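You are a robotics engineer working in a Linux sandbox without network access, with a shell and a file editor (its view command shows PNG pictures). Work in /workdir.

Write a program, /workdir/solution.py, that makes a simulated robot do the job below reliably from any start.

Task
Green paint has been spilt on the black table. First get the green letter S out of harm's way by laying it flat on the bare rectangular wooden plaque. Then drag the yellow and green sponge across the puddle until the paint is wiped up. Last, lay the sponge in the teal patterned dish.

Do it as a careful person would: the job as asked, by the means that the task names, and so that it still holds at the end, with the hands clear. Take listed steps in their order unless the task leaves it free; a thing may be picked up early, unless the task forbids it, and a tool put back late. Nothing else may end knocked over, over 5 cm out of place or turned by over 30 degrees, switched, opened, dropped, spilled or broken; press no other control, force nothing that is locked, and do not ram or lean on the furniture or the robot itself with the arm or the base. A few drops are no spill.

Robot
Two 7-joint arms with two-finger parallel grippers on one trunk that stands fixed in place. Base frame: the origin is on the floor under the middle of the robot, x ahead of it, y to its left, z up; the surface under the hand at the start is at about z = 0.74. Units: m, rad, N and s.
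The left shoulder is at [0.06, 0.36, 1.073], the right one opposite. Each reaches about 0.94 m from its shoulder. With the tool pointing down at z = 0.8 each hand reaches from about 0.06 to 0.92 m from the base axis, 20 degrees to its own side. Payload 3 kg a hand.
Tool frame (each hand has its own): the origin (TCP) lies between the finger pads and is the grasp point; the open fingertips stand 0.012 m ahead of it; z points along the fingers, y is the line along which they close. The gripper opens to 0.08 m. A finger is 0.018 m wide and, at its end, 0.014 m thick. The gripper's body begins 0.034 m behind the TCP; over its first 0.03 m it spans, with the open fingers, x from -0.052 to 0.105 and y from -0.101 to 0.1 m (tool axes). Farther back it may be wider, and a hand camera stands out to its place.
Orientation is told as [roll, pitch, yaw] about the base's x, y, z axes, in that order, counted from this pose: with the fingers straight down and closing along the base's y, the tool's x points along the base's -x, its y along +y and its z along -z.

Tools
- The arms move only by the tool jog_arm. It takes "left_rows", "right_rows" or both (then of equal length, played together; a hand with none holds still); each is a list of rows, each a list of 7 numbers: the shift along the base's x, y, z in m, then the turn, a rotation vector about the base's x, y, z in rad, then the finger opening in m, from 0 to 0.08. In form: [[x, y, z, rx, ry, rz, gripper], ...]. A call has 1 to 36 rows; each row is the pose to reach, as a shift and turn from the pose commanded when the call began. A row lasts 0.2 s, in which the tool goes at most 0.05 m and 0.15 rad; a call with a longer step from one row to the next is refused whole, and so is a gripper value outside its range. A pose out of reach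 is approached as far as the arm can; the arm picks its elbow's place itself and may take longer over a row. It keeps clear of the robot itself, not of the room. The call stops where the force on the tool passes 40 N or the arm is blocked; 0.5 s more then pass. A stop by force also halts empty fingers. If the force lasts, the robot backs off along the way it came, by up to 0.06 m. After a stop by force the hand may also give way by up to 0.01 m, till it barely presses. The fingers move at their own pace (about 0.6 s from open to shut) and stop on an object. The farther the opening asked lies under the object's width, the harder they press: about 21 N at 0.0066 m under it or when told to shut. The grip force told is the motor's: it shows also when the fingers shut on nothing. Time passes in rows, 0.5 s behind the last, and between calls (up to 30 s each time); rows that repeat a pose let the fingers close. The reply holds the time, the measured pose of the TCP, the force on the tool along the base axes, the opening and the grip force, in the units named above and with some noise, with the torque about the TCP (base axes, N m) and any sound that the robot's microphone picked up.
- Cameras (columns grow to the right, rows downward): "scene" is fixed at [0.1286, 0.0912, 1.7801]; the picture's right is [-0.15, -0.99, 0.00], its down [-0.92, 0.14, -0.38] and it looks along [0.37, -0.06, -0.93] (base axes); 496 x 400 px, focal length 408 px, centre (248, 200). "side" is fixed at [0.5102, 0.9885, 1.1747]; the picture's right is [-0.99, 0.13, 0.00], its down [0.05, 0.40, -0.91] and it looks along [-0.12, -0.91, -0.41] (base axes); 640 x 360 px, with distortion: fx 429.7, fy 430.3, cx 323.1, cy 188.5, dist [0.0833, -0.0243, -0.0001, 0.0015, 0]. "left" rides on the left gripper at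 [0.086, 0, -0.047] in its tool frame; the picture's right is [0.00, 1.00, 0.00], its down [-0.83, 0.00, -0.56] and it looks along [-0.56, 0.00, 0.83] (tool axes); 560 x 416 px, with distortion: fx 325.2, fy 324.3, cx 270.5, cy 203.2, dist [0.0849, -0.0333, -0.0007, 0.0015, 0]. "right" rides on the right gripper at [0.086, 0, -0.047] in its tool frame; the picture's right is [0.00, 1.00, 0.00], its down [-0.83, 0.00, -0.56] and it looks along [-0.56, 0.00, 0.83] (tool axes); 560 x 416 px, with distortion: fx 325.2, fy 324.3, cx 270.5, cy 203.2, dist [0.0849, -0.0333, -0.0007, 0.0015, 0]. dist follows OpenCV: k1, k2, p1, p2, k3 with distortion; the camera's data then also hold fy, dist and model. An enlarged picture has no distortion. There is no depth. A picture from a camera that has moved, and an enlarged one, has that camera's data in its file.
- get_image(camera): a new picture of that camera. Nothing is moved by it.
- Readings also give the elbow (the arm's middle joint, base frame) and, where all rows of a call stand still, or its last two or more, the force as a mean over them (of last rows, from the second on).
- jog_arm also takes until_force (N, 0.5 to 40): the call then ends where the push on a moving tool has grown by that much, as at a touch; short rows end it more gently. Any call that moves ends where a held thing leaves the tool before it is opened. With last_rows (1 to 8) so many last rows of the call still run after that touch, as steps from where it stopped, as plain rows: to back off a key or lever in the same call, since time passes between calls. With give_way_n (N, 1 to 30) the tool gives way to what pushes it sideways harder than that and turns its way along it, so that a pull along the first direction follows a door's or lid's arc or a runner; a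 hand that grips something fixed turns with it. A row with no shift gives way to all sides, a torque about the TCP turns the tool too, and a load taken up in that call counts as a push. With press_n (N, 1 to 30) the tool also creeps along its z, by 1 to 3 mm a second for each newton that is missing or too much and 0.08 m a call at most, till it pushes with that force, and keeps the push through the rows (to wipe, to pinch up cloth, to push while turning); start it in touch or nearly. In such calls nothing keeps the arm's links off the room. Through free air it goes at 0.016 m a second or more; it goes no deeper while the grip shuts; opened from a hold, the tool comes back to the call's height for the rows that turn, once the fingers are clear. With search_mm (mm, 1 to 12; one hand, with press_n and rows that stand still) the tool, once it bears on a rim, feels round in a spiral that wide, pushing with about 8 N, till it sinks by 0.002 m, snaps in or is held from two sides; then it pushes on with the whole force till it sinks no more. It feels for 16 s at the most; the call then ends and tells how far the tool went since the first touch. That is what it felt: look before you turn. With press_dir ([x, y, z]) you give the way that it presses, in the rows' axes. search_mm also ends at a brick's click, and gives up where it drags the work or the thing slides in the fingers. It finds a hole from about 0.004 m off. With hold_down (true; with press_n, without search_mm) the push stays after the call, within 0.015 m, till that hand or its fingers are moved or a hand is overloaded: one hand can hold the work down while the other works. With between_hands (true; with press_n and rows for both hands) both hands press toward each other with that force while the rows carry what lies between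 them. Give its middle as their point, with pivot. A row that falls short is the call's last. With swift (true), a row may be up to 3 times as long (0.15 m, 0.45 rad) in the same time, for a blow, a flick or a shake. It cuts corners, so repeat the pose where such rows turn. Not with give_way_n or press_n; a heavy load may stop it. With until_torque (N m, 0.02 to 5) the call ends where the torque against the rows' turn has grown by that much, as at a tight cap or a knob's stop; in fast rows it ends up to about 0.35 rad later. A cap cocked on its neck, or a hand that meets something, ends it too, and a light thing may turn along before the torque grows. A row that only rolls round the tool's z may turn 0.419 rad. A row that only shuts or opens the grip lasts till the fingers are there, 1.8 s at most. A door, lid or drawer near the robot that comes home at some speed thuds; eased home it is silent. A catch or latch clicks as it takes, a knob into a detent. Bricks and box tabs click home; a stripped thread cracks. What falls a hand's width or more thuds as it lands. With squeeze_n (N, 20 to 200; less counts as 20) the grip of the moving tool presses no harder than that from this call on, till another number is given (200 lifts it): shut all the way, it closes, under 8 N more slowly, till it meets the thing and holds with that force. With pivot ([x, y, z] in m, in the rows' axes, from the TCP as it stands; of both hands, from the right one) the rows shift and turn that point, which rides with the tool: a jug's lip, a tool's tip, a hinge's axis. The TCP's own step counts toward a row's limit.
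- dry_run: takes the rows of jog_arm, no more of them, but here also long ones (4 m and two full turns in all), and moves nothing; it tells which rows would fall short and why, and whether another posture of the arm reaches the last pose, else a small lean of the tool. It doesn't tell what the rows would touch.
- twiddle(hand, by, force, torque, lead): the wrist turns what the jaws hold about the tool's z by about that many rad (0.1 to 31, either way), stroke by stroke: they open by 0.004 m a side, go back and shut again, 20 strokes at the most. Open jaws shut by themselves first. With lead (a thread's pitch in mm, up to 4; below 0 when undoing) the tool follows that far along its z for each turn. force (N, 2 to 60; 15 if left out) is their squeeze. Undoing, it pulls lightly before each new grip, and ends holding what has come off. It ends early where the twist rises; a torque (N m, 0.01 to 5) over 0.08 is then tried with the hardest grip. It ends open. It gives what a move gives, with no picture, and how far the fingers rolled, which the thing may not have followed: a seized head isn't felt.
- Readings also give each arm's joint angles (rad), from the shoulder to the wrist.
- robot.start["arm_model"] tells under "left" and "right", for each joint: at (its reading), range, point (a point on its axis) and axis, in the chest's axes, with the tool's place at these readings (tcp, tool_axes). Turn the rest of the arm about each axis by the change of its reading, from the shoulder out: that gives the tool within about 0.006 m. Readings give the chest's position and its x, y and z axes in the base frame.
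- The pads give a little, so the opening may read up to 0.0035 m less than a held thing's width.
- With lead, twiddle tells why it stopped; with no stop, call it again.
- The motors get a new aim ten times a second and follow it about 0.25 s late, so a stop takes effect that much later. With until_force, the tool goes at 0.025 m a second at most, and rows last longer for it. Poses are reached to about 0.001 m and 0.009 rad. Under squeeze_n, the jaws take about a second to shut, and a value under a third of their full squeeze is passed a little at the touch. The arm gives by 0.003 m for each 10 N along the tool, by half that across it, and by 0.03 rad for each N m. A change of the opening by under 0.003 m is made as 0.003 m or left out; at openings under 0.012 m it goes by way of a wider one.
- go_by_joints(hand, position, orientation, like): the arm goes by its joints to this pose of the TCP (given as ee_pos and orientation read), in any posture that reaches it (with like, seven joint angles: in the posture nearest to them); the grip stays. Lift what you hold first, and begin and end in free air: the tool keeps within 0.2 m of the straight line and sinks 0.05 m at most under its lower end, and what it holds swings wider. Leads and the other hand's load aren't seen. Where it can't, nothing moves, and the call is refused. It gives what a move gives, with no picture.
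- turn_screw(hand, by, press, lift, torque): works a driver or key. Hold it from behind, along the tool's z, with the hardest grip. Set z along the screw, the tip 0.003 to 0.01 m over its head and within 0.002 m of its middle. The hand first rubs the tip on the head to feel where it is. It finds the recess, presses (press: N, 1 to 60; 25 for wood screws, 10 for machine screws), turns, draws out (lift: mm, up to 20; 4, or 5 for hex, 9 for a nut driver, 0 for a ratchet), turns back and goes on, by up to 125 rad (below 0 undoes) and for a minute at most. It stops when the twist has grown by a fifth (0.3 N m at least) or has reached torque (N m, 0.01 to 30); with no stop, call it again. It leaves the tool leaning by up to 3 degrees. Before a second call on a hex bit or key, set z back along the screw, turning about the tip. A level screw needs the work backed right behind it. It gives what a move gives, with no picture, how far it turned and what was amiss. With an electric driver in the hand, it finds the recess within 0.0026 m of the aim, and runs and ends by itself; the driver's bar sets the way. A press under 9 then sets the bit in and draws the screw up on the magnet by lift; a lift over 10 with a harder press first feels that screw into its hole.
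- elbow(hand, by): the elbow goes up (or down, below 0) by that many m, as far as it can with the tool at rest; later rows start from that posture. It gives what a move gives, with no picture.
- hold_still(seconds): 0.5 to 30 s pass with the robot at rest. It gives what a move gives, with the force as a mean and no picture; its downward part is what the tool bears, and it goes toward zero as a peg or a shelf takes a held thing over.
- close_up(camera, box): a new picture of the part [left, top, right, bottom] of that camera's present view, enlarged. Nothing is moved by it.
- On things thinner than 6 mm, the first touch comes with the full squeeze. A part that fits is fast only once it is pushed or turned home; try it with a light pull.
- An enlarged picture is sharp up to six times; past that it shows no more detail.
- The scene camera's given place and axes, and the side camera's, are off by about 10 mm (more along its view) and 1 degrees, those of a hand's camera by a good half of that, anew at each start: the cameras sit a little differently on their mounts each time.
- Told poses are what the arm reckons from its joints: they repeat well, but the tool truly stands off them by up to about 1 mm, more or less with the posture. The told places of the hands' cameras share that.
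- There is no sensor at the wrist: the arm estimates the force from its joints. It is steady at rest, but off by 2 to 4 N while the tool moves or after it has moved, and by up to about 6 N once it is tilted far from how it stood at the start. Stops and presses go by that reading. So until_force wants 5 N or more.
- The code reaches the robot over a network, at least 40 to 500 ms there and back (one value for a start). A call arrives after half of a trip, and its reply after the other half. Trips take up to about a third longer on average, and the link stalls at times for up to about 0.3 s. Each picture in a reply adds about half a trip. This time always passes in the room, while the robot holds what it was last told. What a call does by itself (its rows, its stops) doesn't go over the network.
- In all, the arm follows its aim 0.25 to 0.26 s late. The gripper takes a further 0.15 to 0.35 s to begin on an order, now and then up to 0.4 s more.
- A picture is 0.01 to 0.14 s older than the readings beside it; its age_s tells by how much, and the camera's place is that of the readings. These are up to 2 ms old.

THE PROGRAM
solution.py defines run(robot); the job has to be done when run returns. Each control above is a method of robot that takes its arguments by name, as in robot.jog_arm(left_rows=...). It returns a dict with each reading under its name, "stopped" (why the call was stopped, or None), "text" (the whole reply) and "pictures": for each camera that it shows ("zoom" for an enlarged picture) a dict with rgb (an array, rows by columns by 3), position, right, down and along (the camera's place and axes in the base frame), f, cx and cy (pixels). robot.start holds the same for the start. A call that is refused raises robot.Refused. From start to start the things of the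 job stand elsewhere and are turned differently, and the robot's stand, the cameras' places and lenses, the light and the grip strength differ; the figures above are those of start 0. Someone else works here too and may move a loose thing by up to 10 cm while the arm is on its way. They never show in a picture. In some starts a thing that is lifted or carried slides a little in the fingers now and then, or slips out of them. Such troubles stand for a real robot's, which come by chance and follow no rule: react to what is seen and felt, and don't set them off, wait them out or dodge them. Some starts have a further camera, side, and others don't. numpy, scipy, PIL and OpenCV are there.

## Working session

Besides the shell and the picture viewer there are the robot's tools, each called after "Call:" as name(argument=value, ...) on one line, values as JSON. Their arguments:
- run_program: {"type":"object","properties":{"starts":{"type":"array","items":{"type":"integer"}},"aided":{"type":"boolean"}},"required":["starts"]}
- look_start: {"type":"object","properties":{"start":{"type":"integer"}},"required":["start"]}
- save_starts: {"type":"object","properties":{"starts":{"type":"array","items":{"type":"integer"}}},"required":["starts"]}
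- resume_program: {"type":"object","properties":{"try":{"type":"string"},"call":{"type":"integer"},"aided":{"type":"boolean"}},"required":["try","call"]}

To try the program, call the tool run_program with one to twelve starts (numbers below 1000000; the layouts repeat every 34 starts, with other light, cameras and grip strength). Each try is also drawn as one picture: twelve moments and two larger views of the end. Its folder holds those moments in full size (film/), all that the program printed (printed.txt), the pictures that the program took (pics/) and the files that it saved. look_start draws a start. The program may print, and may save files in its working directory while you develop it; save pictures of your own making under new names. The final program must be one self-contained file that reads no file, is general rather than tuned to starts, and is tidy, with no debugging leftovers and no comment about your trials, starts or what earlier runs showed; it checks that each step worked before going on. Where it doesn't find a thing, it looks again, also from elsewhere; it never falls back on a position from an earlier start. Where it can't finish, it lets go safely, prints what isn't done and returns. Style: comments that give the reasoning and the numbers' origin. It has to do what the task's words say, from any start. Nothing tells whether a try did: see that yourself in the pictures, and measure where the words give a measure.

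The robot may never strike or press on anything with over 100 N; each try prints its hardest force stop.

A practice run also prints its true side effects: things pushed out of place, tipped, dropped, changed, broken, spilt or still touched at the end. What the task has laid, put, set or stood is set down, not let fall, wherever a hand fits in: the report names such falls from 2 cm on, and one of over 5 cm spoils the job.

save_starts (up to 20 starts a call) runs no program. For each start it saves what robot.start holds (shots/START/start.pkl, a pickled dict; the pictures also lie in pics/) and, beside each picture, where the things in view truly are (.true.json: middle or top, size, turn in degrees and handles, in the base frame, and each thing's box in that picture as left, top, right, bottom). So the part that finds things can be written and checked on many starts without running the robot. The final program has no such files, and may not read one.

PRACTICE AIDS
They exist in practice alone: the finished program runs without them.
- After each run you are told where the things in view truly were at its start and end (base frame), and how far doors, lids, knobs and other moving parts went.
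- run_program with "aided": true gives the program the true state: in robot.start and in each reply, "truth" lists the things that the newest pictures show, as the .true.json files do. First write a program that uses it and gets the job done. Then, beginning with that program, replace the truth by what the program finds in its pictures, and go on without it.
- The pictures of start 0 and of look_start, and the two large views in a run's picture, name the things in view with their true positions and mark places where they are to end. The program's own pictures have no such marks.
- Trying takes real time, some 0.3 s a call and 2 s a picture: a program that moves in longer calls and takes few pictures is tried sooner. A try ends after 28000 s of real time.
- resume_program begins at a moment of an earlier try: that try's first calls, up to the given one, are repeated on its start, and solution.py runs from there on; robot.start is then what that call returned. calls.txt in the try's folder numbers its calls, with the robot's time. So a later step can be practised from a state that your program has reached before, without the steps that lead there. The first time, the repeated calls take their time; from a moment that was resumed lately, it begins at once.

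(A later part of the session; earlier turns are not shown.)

```bash
cd /workdir && ls -la . dev runs && cat dev/p1_vision.py
```

```text
.:
total 36
drwxr-xr-x  7 agent agent 4096 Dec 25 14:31 .
drwxr-xr-x 22 root  root  4096 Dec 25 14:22 ..
drwxr-xr-x  2 agent agent 4096 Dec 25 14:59 dev
drwxr-xr-x  2 agent agent 4096 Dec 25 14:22 pics
drwxr-xr-x 17 agent agent 4096 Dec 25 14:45 runs
drwxr-xr-x 36 agent agent 4096 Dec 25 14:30 shots
-rw-r--r--  1 agent agent 4546 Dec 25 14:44 solution.py
drwxr-xr-x  3 agent agent 4096 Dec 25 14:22 start0

dev:
total 13064
drwxr-xr-x 2 agent agent    4096 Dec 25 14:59 .
drwxr-xr-x 7 agent agent    4096 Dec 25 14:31 ..
-rw-r--r-- 1 agent agent  651119 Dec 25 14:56 a.png
-rw-r--r-- 1 agent agent 1154178 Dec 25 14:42 b.png
-rw-r--r-- 1 agent agent    1146 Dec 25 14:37 base.py
-rw-r--r-- 1 agent agent    2266 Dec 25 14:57 colstat.py
-rw-r--r-- 1 agent agent     733 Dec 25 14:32 geo.py
-rw-r--r-- 1 agent agent 4003146 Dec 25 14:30 m0.png
-rw-r--r-- 1 agent agent 4110426 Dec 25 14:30 m1.png
-rw-r--r-- 1 agent agent 3386377 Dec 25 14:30 m2.png
-rw-r--r-- 1 agent agent     788 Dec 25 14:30 montage.py
-rw-r--r-- 1 agent agent   17526 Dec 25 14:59 p1_vision.py
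-rw-r--r-- 1 agent agent    1824 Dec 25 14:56 s0.npy
-rw-r--r-- 1 agent agent     710 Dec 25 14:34 showlog.py
-rw-r--r-- 1 agent agent     928 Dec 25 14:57 spoly.py
-rw-r--r-- 1 agent agent    1039 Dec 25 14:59 t_scene.py
-rw-r--r-- 1 agent agent    1569 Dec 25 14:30 truth.py

runs:
total 68
drwxr-xr-x 17 agent agent 4096 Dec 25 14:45 .
drwxr-xr-x  7 agent agent 4096 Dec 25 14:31 ..
drwxr-xr-x  4 agent agent 4096 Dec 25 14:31 003_start0
drwxr-xr-x  4 agent agent 4096 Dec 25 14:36 004_start0
drwxr-xr-x  4 agent agent 4096 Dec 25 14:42 005_start0
drwxr-xr-x  4 agent agent 4096 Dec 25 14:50 006_start1
drwxr-xr-x  4 agent agent 4096 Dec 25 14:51 006_start10
drwxr-xr-x  4 agent agent 4096 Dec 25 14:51 006_start11
drwxr-xr-x  4 agent agent 4096 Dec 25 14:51 006_start12
drwxr-xr-x  4 agent agent 4096 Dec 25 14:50 006_start2
drwxr-xr-x  4 agent agent 4096 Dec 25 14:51 006_start3
drwxr-xr-x  4 agent agent 4096 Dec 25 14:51 006_start4
drwxr-xr-x  4 agent agent 4096 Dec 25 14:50 006_start5
drwxr-xr-x  4 agent agent 4096 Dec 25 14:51 006_start6
drwxr-xr-x  4 agent agent 4096 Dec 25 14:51 006_start7
drwxr-xr-x  4 agent agent 4096 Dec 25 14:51 006_start8
drwxr-xr-x  4 agent agent 4096 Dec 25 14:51 006_start9
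"""Lay the letter S on the plaque, wipe up the paint, lay the sponge in the dish.

The left hand moves the letter and afterwards serves as an eye over the
puddle; the right hand works the sponge. Things are found by colour and
outline, and measured by fitting that outline to the edges in the pictures.
Lengths are in m and angles in rad, in the base frame unless said otherwise.
"""
from collections import namedtuple

import cv2
import numpy as np
from scipy.optimize import least_squares
from scipy.spatial.transform import Rotation

TABLE = 0.74                                # height of the table top
WORK_AREA = ((0.20, -0.72), (0.95, 0.66))   # corners of what the hands can reach of it


# ---------------------------------------------------------------- geometry

def about_z(angle):
    return Rotation.from_rotvec([0.0, 0.0, angle])


def wrap(angle, period=2 * np.pi):
    """The angle brought into -period/2 .. period/2."""
    return (angle + period / 2) % period - period / 2


def ramp(value, zero, one):
    """A soft threshold: 0 at `zero`, 1 at `one`, in either order."""
    return np.clip((value - zero) / (one - zero), 0.0, 1.0)


def at_height(xy, z):
    xy = np.asarray(xy, float)[..., :2]
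    return np.concatenate([xy, np.full(xy.shape[:-1] + (1,), z)], axis=-1)


class Pose(namedtuple("Pose", "place turn")):
    """A frame: of a thing (origin in the middle of its underside), or of a
    hand (the TCP, turned from the fingers-down pose as the readings are)."""

    @staticmethod
    def flat(xy, z, yaw):
        return Pose(at_height(xy, z), about_z(yaw))

    @property
    def yaw(self):
        x_axis = self.turn.apply([1.0, 0.0, 0.0])
        return np.arctan2(x_axis[1], x_axis[0])

    @property
    def tilt(self):
        return np.arccos(np.clip(self.turn.as_matrix()[2, 2], -1.0, 1.0))

    def to_base(self, points):
        return np.asarray(points) @ self.turn.as_matrix().T + self.place

    def from_base(self, points):
        return (np.asarray(points) - self.place) @ self.turn.as_matrix()

    def then(self, inner):
        """The frame `inner`, which is given in this frame, in the base frame."""
        return Pose(self.to_base(inner.place), self.turn * inner.turn)

    def raised(self, by):
        return Pose(self.place + [0.0, 0.0, by], self.turn)

    def at(self, z):
        return Pose(at_height(self.place, z), self.turn)

    def agrees(self, other, shift, angle):
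        return (np.linalg.norm(self.place - other.place) < shift
                and (self.turn * other.turn.inv()).magnitude() < angle)


def grid(low, high, step):
    """Points of a regular grid; the first index runs along x, the second along y."""
    axes = [np.arange(a, b, step) for a, b in zip(low, high)]
    return np.stack(np.meshgrid(*axes, indexing="ij"), axis=-1)


# ------------------------------------------------------------------ things

def rounded_rectangle(length, width, radius):
    corners = []
    for k, (sx, sy) in enumerate([(1, 1), (-1, 1), (-1, -1), (1, -1)]):
        arc = (k + np.linspace(0, 1, 6)) * np.pi / 2
        middle = [sx * (length / 2 - radius), sy * (width / 2 - radius)]
        corners.append(middle + radius * np.stack([np.cos(arc), np.sin(arc)], axis=1))
    return np.concatenate(corners)


class Thing:
    """An upright prism: its outline (anticlockwise, long side along x), its
    height, and `colour`, which rates each pixel of a View from 0 to 1."""

    def __init__(self, name, outline, height, colour, body=None, walls=True):
        self.name, self.outline, self.height, self.colour = name, outline, height, colour
        self.body = body or colour   # what counts as the thing right at its edge
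        self.walls = walls           # whether its walls show from above
        closed = np.vstack([outline, outline[:1]])
        run = np.r_[0, np.cumsum(np.linalg.norm(np.diff(closed, axis=0), axis=1))]
        stations = np.linspace(0, run[-1], 140, endpoint=False)
        self.rim = np.stack([np.interp(stations, run, closed[:, k]) for k in (0, 1)], axis=1)
        along = np.roll(self.rim, -1, axis=0) - np.roll(self.rim, 1, axis=0)
        self.along = at_height(along / np.linalg.norm(along, axis=1, keepdims=True), 0.0)
        self.outward = np.cross(self.along, [0.0, 0.0, 1.0])


# Colours are told by a View's `green` and `warm`. Measured under many lights
# they are about: table (0, 0), letter (0.28, -0.11), plaque (0.03, 0.55),
# sponge top (0.45, -0.08) and foam (0.3, 0.8), dish (0.17, -0.45), paint
# (0.17, 0.1), crate (0.09, -0.03). The ramps lie in the gaps between these.

def mint(v):
    return ramp(v.green, 0.11, 0.19) * ramp(v.warm, 0.08, 0.0) * ramp(v.warm, -0.42, -0.3)


def wood(v):
    return ramp(v.warm, 0.2, 0.36) * ramp(v.green, 0.2, 0.13) * ramp(v.green, -0.12, -0.06)


def sponge_colours(v):
    scourer = ramp(v.green, 0.18, 0.34) * ramp(v.green + 0.6 * v.warm, 0.24, 0.32)
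    foam = ramp(v.green, 0.1, 0.18) * ramp(v.warm, 0.3, 0.5)
    return np.maximum(scourer, foam)


def glaze(v):
    """The dish is teal with white lines, so teal is smeared over the lines."""
    teal = ramp(v.warm, -0.3, -0.55) * ramp(v.green, 0.05, 0.12) * ramp(v.bright / v.dark, 1.0, 1.4)
    return ramp(cv2.GaussianBlur(teal, (0, 0), 0.004 * v.pixels_per_m), 0.1, 0.35)


def glaze_or_rim(v):
    return np.maximum(ramp(v.bright / v.dark, 1.3, 3.0), ramp(v.warm, -0.3, -0.55) * ramp(v.green, 0.05, 0.12))


# The letter's outline in mm, traced from a picture taken from straight above.
S_OUTLINE = 0.001 * np.array([
    (71.8, 15.7), (68.6, 28.1), (64.4, 37.3), (60.0, 43.5), (53.6, 49.1), (46.6, 52.9), (31.8, 54.9),
    (21.4, 53.7), (11.8, 50.5), (-0.8, 42.9), (-8.8, 32.9), (-12.0, 24.1), (-15.0, 0.7), (-17.6, -5.9),
    (-20.2, -9.1), (-25.2, -11.5), (-30.6, -11.3), (-36.0, -8.9), (-39.4, -5.1), (-41.2, -0.3),
    (-41.8, 4.5), (-40.6, 12.1), (-36.6, 17.3), (-31.2, 21.1), (-28.4, 26.7), (-28.2, 42.1),
    (-29.4, 56.7), (-38.2, 55.7), (-48.4, 52.9), (-55.8, 48.7), (-62.0, 42.9), (-66.6, 36.7),
    (-69.6, 29.7), (-72.2, 8.1), (-72.6, -8.5), (-71.2, -21.1), (-66.6, -34.5), (-59.2, -45.3),
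    (-53.2, -49.3), (-46.6, -51.7), (-37.6, -52.9), (-28.4, -52.5), (-19.0, -50.7), (-10.4, -47.3),
    (-2.2, -41.3), (3.4, -32.9), (6.2, -23.9), (8.4, -1.9), (10.4, 3.7), (13.6, 7.9), (18.2, 10.9),
    (24.8, 12.1), (30.8, 10.9), (34.6, 7.5), (37.4, 2.1), (38.0, -3.9), (35.8, -11.3), (32.0, -15.9),
    (25.0, -22.3), (22.8, -28.3), (22.4, -37.9), (24.6, -55.1), (35.8, -56.7), (46.2, -53.9),
    (56.2, -46.7), (62.4, -37.9), (67.4, -25.9), (71.2, -10.9), (72.6, 2.9)])

LETTER = Thing("letter S", S_OUTLINE, 0.0295, mint)
PLAQUE = Thing("plaque", rounded_rectangle(0.170, 0.110, 0.014), 0.018, wood)
SPONGE = Thing("sponge", rounded_rectangle(0.090, 0.060, 0.008), 0.032, sponge_colours)
DISH = Thing("dish", rounded_rectangle(0.215, 0.109, 0.022), 0.020, glaze, glaze_or_rim, walls=False)


# ---------------------------------------------------------------- pictures

class View:
    """One picture with its camera. `mount` is the correction of the camera's
    told pose (turn, then shift, in its own axes), shared by all its pictures."""

    def __init__(self, picture, mount):
        self.picture, self.mount = picture, mount
        rgb = cv2.GaussianBlur(picture["rgb"].astype(np.float32), (0, 0), 0.8)
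        self.size = np.array(rgb.shape[1::-1])
        # The dark, colourless pixels are table and floor: they give the white
        # balance, and the level that brightness is judged against.
        high, low = rgb.max(axis=2), rgb.min(axis=2)
        dull = (high < np.percentile(high, 60)) & (high - low < 0.35 * high + 3)
        grey = np.median(rgb[dull], axis=0) + 1 if dull.any() else np.full(3, 50, np.float32)
        red, green, blue = cv2.split(rgb * (grey.mean() / grey))
        self.dark = max(float(grey.mean()), 30.0)
        self.bright = (red + green + blue) / 3
        # The 12 grey levels keep the grain of dark pixels from passing as colour.
        self.green = (green - (red + blue) / 2) / (self.bright + 12)
        self.warm = (red - blue) / (self.bright + 12)
        self.pixels_per_m = picture["f"] * -picture["along"][2] / (picture["position"][2] - TABLE)
        self.usable = np.ones(rgb.shape[:2], np.float32)   # 0 where the view is blocked
        self._rated = {}

    def rated(self, colour):
        if colour not in self._rated:
            self._rated[colour] = colour(self).astype(np.float32)
        return self._rated[colour]

    def project(self, points, mount=None):
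        """Pixels of base points; NaN behind the camera and far beside its view."""
        p = self.picture
        mount = self.mount if mount is None else mount
        local = (points - p["position"]) @ np.array([p["right"], p["down"], p["along"]]).T
        local = (local - mount[3:]) @ Rotation.from_rotvec(mount[:3]).as_matrix()
        depth = np.where(local[..., 2] > 0.01, local[..., 2], np.nan)
        x, y = local[..., 0] / depth, local[..., 1] / depth
        k1, k2, p1, p2, k3 = p.get("dist", np.zeros(5))
        r2 = np.minimum(x * x + y * y, 1.5)   # the lens polynomial holds within the picture only
        gain = 1 + k1 * r2 + k2 * r2 ** 2 + k3 * r2 ** 3
        x, y = (x * gain + 2 * p1 * x * y + p2 * (r2 + 2 * x * x),
                y * gain + 2 * p2 * x * y + p1 * (r2 + 2 * y * y))
        return np.stack([p["f"] * x + p["cx"], p.get("fy", p["f"]) * y + p["cy"]], axis=-1)

    @staticmethod
    def sample(image, pixels):
        """The image at a 2-D array of pixels; 0 outside it."""
        pixels = np.clip(np.nan_to_num(pixels, nan=-9.0), -9, 9999).astype(np.float32)
        return cv2.remap(image, pixels[..., 0], pixels[..., 1], cv2.INTER_LINEAR)

    def silhouette(self, thing, pose):
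        """1 where the thing at this pose covers the picture."""
        mask = np.zeros(self.usable.shape, np.uint8)
        top, foot = (self.project(pose.to_base(at_height(thing.outline, z))) for z in (thing.height, 0.0))
        faces = [top]
        if thing.walls:
            faces += list(np.stack([top, np.roll(top, 1, 0), np.roll(foot, 1, 0), foot], axis=1))
        for face in faces:
            if np.isfinite(face).all():
                cv2.fillPoly(mask, [np.round(face * 16).astype(np.int32)], 1, shift=4)
        return mask.astype(np.float32)

    def block(self, mask, margin=5):
        self.usable[cv2.dilate(mask.astype(np.uint8), np.ones((2 * margin + 1,) * 2, np.uint8)) > 0] = 0


def top_view(views, colour, points):
    """The mean rating of a grid of points in the views, and how many views show each."""
    total, count = np.zeros((2,) + points.shape[:2], np.float32)
    for view in views:
        pixels = view.project(points)
        seen = view.sample(view.usable, pixels) > 0.99
        total += seen * view.sample(view.rated(colour), pixels)
        count += seen
    return total / np.maximum(count, 1), count


def search(thing, views, base=TABLE, area=WORK_AREA):
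    """Rough poses of a thing that lies flat on `base`, the likeliest first.

    Its outline is slid and turned over a top view. It scores for its colour
    inside and for other colours in a band around; unseen parts count nothing."""
    step, half = 0.003, 44   # a template 0.27 m across holds the largest thing
    points = at_height(grid(*area, step), base + thing.height)
    rating, count = top_view(views, thing.colour, points)
    evidence = np.where(count > 0, rating - 0.5, 0).astype(np.float32)
    yaws = np.radians(np.arange(0, 360 if thing is LETTER else 180, 7.5))
    scores = []
    for yaw in yaws:
        corners = about_z(yaw).apply(at_height(thing.outline, 0.0))[:, 1::-1] / step + half
        inside = np.zeros((2 * half + 1,) * 2, np.uint8)
        cv2.fillPoly(inside, [np.round(corners * 16).astype(np.int32)], 1, shift=4)
        band = cv2.dilate(inside, cv2.getStructuringElement(cv2.MORPH_ELLIPSE, (11, 11))) - inside
        template = (inside / inside.sum() - band / band.sum()).astype(np.float32)
        scores.append(cv2.filter2D(evidence, -1, template, borderType=cv2.BORDER_CONSTANT))
    best, best_yaw = np.max(scores, axis=0), np.argmax(scores, axis=0)
    poses = []
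    while best.max() > 0.2 and len(poses) < 3:
        i, j = np.unravel_index(best.argmax(), best.shape)
        poses.append(Pose.flat(points[i, j], base, yaws[best_yaw[i, j]]))
        best[np.linalg.norm(points - points[i, j], axis=-1) < 0.04] = 0
    return poses


# Points of a thing's outline (own frame), the pixels where the picture has
# its edge, the edge's normals, and how many points should have shown an edge.
Edges = namedtuple("Edges", "view points pixels normals expected")


def find_edges(thing, pose, view, reach):
    """Look for the thing's silhouette within `reach` of where the pose puts it."""
    eye = pose.from_base(view.picture["position"])
    top = at_height(thing.rim, thing.height)
    # Where a wall faces the camera, the silhouette runs along its foot.
    foot = thing.walls & (np.sum((eye - top) * thing.outward, axis=1) > 0)
    points = np.where(foot[:, None], at_height(thing.rim, 0.0), top)
    pixels = view.project(pose.to_base(points))
    along = view.project(pose.to_base(points + 0.001 * thing.along)) - pixels
    normals = along[:, ::-1] * [-1, 1] / np.linalg.norm(along, axis=1, keepdims=True)
    distance = np.linalg.norm(eye - [0.0, 0.0, thing.height])
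    span = int(reach * view.picture["f"] / distance) + 4
    offsets = np.arange(-span, span + 1.0)
    lines = pixels[:, None] + offsets[None, :, None] * normals[:, None]
    usable = view.sample(view.usable, lines) > 0.99
    behind_itself = foot & (view.sample(view.silhouette(thing, pose), lines)[:, span + 3] > 0.1)
    expected = usable[:, span - 3:span + 4].all(axis=1) & ~behind_itself

    # An edge is where the thing's colour ends. Along the top the brightness
    # counts too, since a shaded wall of the same colour may lie beyond.
    body, bright = view.sample(view.rated(thing.body), lines), view.sample(view.bright, lines)
    if thing is LETTER:
        lit = body * bright
        body = np.where(foot[:, None], body, lit / (np.percentile(lit[expected].max(axis=1), 70) + 1)
                        if expected.any() else body)
    drop = (body[:, :-4] - body[:, 4:]) * usable[:, :-4] * usable[:, 4:]
    rows = np.arange(len(points))
    peak = np.argmax(drop * (1 - 0.4 * (offsets[2:-2] / span) ** 2), axis=1)
    good = expected & (drop[rows, peak] > 0.3)
    # The colour rating is no linear measure, so the exact place is taken as
    # the centre of the change in the picture's own colours around there.
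    rgb = view.sample(view.picture["rgb"], lines).astype(np.float32)
    change = np.sum(np.diff(rgb, axis=1) ** 2, axis=2)
    change *= np.abs(offsets[:-1] + 0.5 - offsets[peak + 2][:, None]) < 2.6
    shift = np.sum(change * (offsets[:-1] + 0.5), axis=1) / (change.sum(axis=1) + 1e-6)
    return Edges(view, points[good], (pixels + shift[:, None] * normals)[good], normals[good], expected.sum())


def misses(edges, pose, mount=None):
    """How many pixels the outline at this pose lies off each edge that was found."""
    pixels = edges.view.project(pose.to_base(edges.points), mount)
    return np.nan_to_num(np.sum((pixels - edges.pixels) * edges.normals, axis=1), nan=50.0)


def adjust(pose, all_edges, free=False, mount=None):
    """The pose that fits the edges best: slid and turned on its base or, if
    `free`, also lifted and tipped. With `mount` the camera's mount is fitted
    along with it. Returns both."""
    def moved(q):
        return Pose(pose.place + q[:3] * [1, 1, free], Rotation.from_rotvec(q[3:6] * [free, free, 1]) * pose.turn)

    def residuals(q):
        own = None if mount is None else q[6:]
        # Weak pulls settle what the edges leave open: toward the given pose,
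        # and toward the told mount (good to about 0.01 rad and 0.006 m).
        pulls = [q[:3] / 0.02, q[3:6] / 0.3] + ([] if own is None else [own[:3] / 0.02, own[3:] / 0.012])
        return np.concatenate([misses(e, moved(q), own) for e in all_edges] + pulls)

    start = np.r_[np.zeros(6), [] if mount is None else mount]
    q = least_squares(residuals, start, loss="soft_l1", x_scale=0.01, max_nfev=15).x
    return moved(q), (None if mount is None else q[6:])


# A measured pose. `support` is the share of the edges in view that were found
# where they belong, `extent` the share of the whole outline that these make.
Fit = namedtuple("Fit", "pose support extent")


def judge(thing, pose, views):
    found = expected = 0
    for view in views:
        edges = find_edges(thing, pose, view, 0.003)
        found += np.sum(np.abs(misses(edges, pose)) < 1.2 + 0.0006 * view.pixels_per_m)
        expected += edges.expected
    return Fit(pose, found / max(expected, 1), found / len(thing.rim))


def fit(thing, pose, views, free=False, reaches=(0.012, 0.007, 0.004, 0.002)):
    for reach in reaches:
        pose, _ = adjust(pose, [find_edges(thing, pose, view, reach) for view in views], free)
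    return judge(thing, pose, views)


def detect(thing, views, base=TABLE, area=WORK_AREA):
    """The best fit of the thing in the views, or None."""
    guesses = search(thing, views, base, area)
    if thing is LETTER:   # an S turned half round looks almost the same
        guesses += [Pose(g.place, about_z(np.pi) * g.turn) for g in guesses[:1]]
    return max((fit(thing, guess, views) for guess in guesses), key=lambda f: f.support * min(f.extent, 0.5), default=None)
```

```bash
cd /workdir && cat solution.py && cat dev/t_scene.py dev/montage.py dev/showlog.py dev/truth.py dev/geo.py; nproc; free -g
```

```text
import numpy as np, pickle, time
from scipy.spatial.transform import Rotation as Rot
class B:
    def __init__(s,robot):
        s.r=robot; s.last=robot.start; s.grip={'left':.08,'right':.08}; s.log=[]
        s.cmd={h:s.pose(h) for h in s.grip}
    def pose(s,h):
        return np.array(s.last[h+'_ee_pos']),Rot.from_euler('xyz',s.last[h+'_orientation'])
    def go(s,h,p,yaw,step=.04,hold=0,tag='',**kw):
        p0,r0=s.cmd[h]; r1=Rot.from_euler('z',yaw); d=np.array(p)-p0; rv=(r1*r0.inv()).as_rotvec()
        n=int(max(np.linalg.norm(d)/step,np.linalg.norm(rv)/.13))+1
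        rows=[[*map(float,d*k/n),*map(float,rv*k/n),s.grip[h]] for k in range(1,n+1)]
        rows+=[rows[-1]]*hold
        s.last=r=s.r.jog_arm(**{h+'_rows':rows},**kw)
        s.cmd[h]=s.pose(h) if r['stopped'] or 'press_n' in kw else (np.array(p,float),r1)
        print(tag,r['t'],h,np.round(p,4),r[h+'_ee_pos'],r[h+'_orientation'],'F',r[h+'_wrist_force'],r[h+'_ft_torque'],r[h+'_gripper_width'],r[h+'_gripper_force'],r['stopped'])
    def pic(s,c):
        r=s.r.get_image(camera=c); r['state']=s.last; s.log.append(r); return r

def run(robot):
    b=B(robot); T={}
    def see(c):
        for t in b.pic(c)['truth']:
            if 'centre' in t and 'crumb' not in t['name']:
                o=T.get(t['name'])
                if o and (np.linalg.norm(np.subtract(o['centre'],t['centre']))>.003 or abs(o.get('yaw',0)-t.get('yaw',0))>2): print('   CHANGE',t['name'],o['centre'],o.get('yaw'),'->',t['centre'],t.get('yaw'),t.get('tilt'))
                T[t['name']]=t
    b.go('left',[.45,.6,1.05],0); b.go('right',[.45,-.6,1.05],0)
    see('scene')
    def sg():
        S=T['daisy letter']; a=np.radians(S['yaw']+90)
        c=np.array(S['centre'][:2])-.003*np.array([np.cos(a),np.sin(a)]); a=(a+np.pi/2)%np.pi-np.pi/2
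        return c,a+np.radians(-105),a
    b.grip['left']=.08
    c,yaw,a=sg(); b.go('left',[*c,.95],yaw+1.7); see('left')
    c,yaw,a=sg(); b.go('left',[*c,.88],yaw+.9); see('left')
    b.grip['left']=.037
    for z in (.87,.82):
        c,yaw,a=sg(); b.go('left',[*c,z],yaw); see('left')
    c,yaw,a=sg(); b.go('left',[*c,.795],yaw); see('left')
    b.go('left',[*c,.762],yaw,step=.005,until_force=8,tag='down')
    b.grip['left']=0
    b.go('left',[*c,.762],yaw,hold=4,tag='shut'); see('left')
    b.go('left',[*c,.83],yaw,step=.015,hold=3,tag='lift'); see('left')
    def pg():
        P=T['bare plaque']; pa=np.radians(P['yaw']); pa=(pa-a+np.pi/2)%np.pi-np.pi/2+a
        return np.array(P['centre'][:2]),pa+np.radians(-105)
    d,yaw=pg(); b.go('left',[*d,.83],yaw,step=.03); see('left')
    d,yaw=pg(); b.go('left',[*d,.80],yaw,step=.02); see('left')
    b.go('left',[*d,.772],yaw,step=.003,until_force=6,tag='set')
    b.grip['left']=.035
    b.go('left',b.cmd['left'][0],yaw,hold=4,tag='open')
    b.go('left',[*d,.92],yaw,step=.02); see('left')
    b.go('left',[.45,.6,1.05],0); see('scene')
    def pg():
        C=np.array(T['sponge']['corners'])[:,:2]; e=max([C[1]-C[0],C[2]-C[1]],key=np.linalg.norm)
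        return C.mean(0),(np.arctan2(e[1],e[0])+np.pi/4)%np.pi-np.pi/4
    c,yaw=pg(); b.go('right',[*c,.93],yaw+(1.2 if yaw<.7 else -1.2)); see('right')
    for z in (.87,.80):
        c,yaw=pg(); b.go('right',[*c,z],yaw); see('right')
    c,yaw=pg(); b.go('right',[*c,.80],yaw)
    b.go('right',[*c,.762],yaw,step=.005,until_force=8)
    b.grip['right']=.038
    b.go('right',[*c,.762],yaw,hold=6,tag='shut'); see('right')
    b.go('right',[*c,.79],yaw,step=.015,hold=3,tag='lift'); see('right')
    I=np.array(T['stencilled serif letter']['centre'][:2]); yaw=np.pi/2
    for k,(y,sg) in enumerate([(-.095,1),(-.16,1),(-.095,-1),(-.16,-1)]):
        p=I+[-.045-sg*.075,y]
        b.go('right',[*p,.79],yaw,step=.03)
        b.go('right',[*p,.75],yaw,step=.004,until_force=6,tag='touch')
        b.go('right',b.cmd['right'][0]+[sg*(.15 if sg>0 else .13),0,0],yaw,step=.006,press_n=6,tag='wipe')
        b.go('right',[*b.cmd['right'][0][:2],.79],yaw,step=.015)
    b.go('right',[*(I+[.02,-.13]),.92],0); see('right')
    def pg():
        P=T['patterned dish']; return np.array(P['centre'][:2]),(np.radians(P['yaw'])+np.pi/2)%np.pi-np.pi/2
    for z in (.95,.85,.80):
        d,yaw=pg(); b.go('right',[*d,z],yaw,step=.03); see('right')
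    b.go('right',[*d,.755],yaw,step=.003,until_force=6,tag='set')
    b.grip['right']=.068
    b.go('right',b.cmd['right'][0],yaw,hold=4,tag='open')
    b.go('right',[*d,.95],yaw,step=.02); see('right')
    b.go('right',[.45,-.6,1.05],0); see('scene')
    pickle.dump(b.log,open('log.pkl','wb'))
import sys,pickle,glob,time; sys.path.insert(0,'/workdir/dev')
from p1_vision import *
from truth import truth
N={'daisy letter':LETTER,'bare plaque':PLAQUE,'sponge':SPONGE,'patterned dish':DISH}
def tyaw(t):
    if 'corners' in t:
        C=np.array(t['corners'])[:,:2]; e=max([C[1]-C[0],C[2]-C[1]],key=np.linalg.norm); return np.arctan2(e[1],e[0])
    return np.radians(t['yaw']+(90 if t['name']=='daisy letter' else 0))
def err(f,t,th):
    return 'd=%4.0f a=%4.0f s=%.2f e=%.2f'%(1000*np.linalg.norm(f.pose.place[:2]-t['centre'][:2]),np.degrees(wrap(f.pose.yaw-tyaw(t),2*np.pi if th is LETTER else np.pi)),f.support,f.extent) if f else '--------------------------'
if __name__=='__main__':
  for s in sorted(int(d.split('/')[-1]) for d in glob.glob('/workdir/shots/*')):
    d=pickle.load(open(f'/workdir/shots/{s}/start.pkl','rb')); T=truth(s)
    v=View(d['pictures']['scene'],np.zeros(6)); t0=time.time()
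    print('%3d'%s,' | '.join(err(detect(th,[v]),T[n],th) if n in T else ' '*26 for n,th in N.items()),'%.1f'%(time.time()-t0))
import pickle,sys,numpy as np,cv2,os
def load(s): return pickle.load(open(f'/workdir/shots/{s}/start.pkl','rb'))
def montage(ims,cols,path):
    h=max(i.shape[0] for i in ims); w=max(i.shape[1] for i in ims)
    rows=(len(ims)+cols-1)//cols
    M=np.zeros((rows*h,cols*w,3),np.uint8)
    for k,i in enumerate(ims):
        r,c=divmod(k,cols); M[r*h:r*h+i.shape[0],c*w:c*w+i.shape[1]]=i
    cv2.imwrite(path,M[...,::-1])
if __name__=='__main__':
    for g in range(3):
        ims=[]
        for s in range(g*12,min(34,g*12+12)):
            if not os.path.exists(f'/workdir/shots/{s}'): continue
            im=load(s)['pictures']['scene']['rgb'].copy()
            cv2.putText(im,str(s),(5,25),0,0.9,(255,255,0),2); ims.append(im)
        if ims: montage(ims,4,f'/workdir/dev/m{g}.png')
import pickle,sys,glob
sys.path.insert(0,'/workdir/dev')
from montage import *
d=sys.argv[1]; a=int(sys.argv[2]) if len(sys.argv)>2 else 0; b=int(sys.argv[3]) if len(sys.argv)>3 else 999
fs=[f for f in sorted(glob.glob(d+'/pics/*.png')) if a<=int(f.split('/')[-1][:3])<=b]
if len(sys.argv)>4: fs=[f for f in fs if any(k in f for k in sys.argv[4].split(','))]
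ims=[]
for f in fs:
    im=cv2.imread(f)[...,::-1].copy(); im=cv2.resize(im,None,fx=440/im.shape[1],fy=440/im.shape[1],interpolation=cv2.INTER_AREA)
    cv2.putText(im,f.split('/')[-1][:-4],(5,20),0,0.6,(255,255,0),2); ims.append(im)
print(len(ims)); montage(ims[:16],4,'/workdir/dev/a.png')
if len(ims)>16: montage(ims[16:32],4,'/workdir/dev/b.png')
import json,glob,pickle,numpy as np
def truth(s):
    T={}
    for f in glob.glob(f'/workdir/shots/{s}/pics/*.true.json'):
        for t in json.load(open(f))['things']:
            k=t['name']+('_top' if 'top' in t else '')
            if 'crumb' in k: continue
            T.setdefault(k,t)
    return T
if __name__=='__main__':
    names=set()
    for s in range(34):
        T=truth(s); names|=set(T)
        d=pickle.load(open(f'/workdir/shots/{s}/start.pkl','rb'))
        def f(n):
            t=T.get(n)
            if not t: return '-'
            if 'corners' in t:
                c=np.array(t['corners']); a=c[1]-c[0]; b=c[2]-c[1]
                return f"{t['centre']} {np.linalg.norm(a[:2]):.3f} {np.linalg.norm(b[:2]):.3f} {np.degrees(np.arctan2(a[1],a[0])):.0f}"
            return f"{t['centre']} {t['yaw']:.0f}"
        print(s,'S',f('daisy letter'),'P',f('bare plaque'),'Sp',f('sponge'),'D',f('patterned dish'),'I',f('stencilled serif letter'))
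    print(names)
    for s in range(34):
        T=truth(s)
        d=pickle.load(open(f'/workdir/shots/{s}/start.pkl','rb'))
        print(s,d['left_ee_pos'],d['left_orientation'],d['right_ee_pos'],d['right_orientation'],d['chest position'],list(d['pictures']),d['pictures']['scene']['position'],d['pictures']['scene']['f'],d['pictures']['scene']['rgb'].shape,d['pictures']['left']['f'],d['pictures']['left']['rgb'].shape, 'dist' in d['pictures']['scene'])
    for n in ['daisy letter','bare plaque','patterned dish']:
        print(n,set(tuple(truth(s)[n]['size']) for s in range(34) if n in truth(s)))
import numpy as np,cv2
def project(p,P):
    P=np.asarray(P,float); d=P-p['position']
    x=d@p['right']; y=d@p['down']; z=d@p['along']; z=np.where(z>1e-3,z,np.nan)
    x=x/z;y=y/z
    if 'dist' in p:
        k1,k2,p1,p2,k3=p['dist']; r2=x*x+y*y; r2=np.where(r2<1.5,r2,np.nan); k=1+k1*r2+k2*r2**2+k3*r2**3
        x,y=x*k+2*p1*x*y+p2*(r2+2*x*x),y*k+p1*(r2+2*y*y)+2*p2*x*y
    return np.stack([p['f']*x+p['cx'],p.get('fy',p['f'])*y+p['cy']],-1)
def top(p,c,half,z,res):
    n=int(2*half/res); a=(np.arange(n)-(n-1)/2)*res
    X,Y=np.meshgrid(c[0]-a,c[1]-a,indexing='ij')
    uv=np.nan_to_num(project(p,np.stack([X,Y,np.full_like(X,z)],-1)),nan=-9).astype(np.float32)
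    return cv2.remap(p['rgb'],uv[...,0],uv[...,1],cv2.INTER_CUBIC)
2
               total        used        free      shared  buff/cache   available
Mem:               3           0           3           0           0           3
Swap:              0           0           0
```

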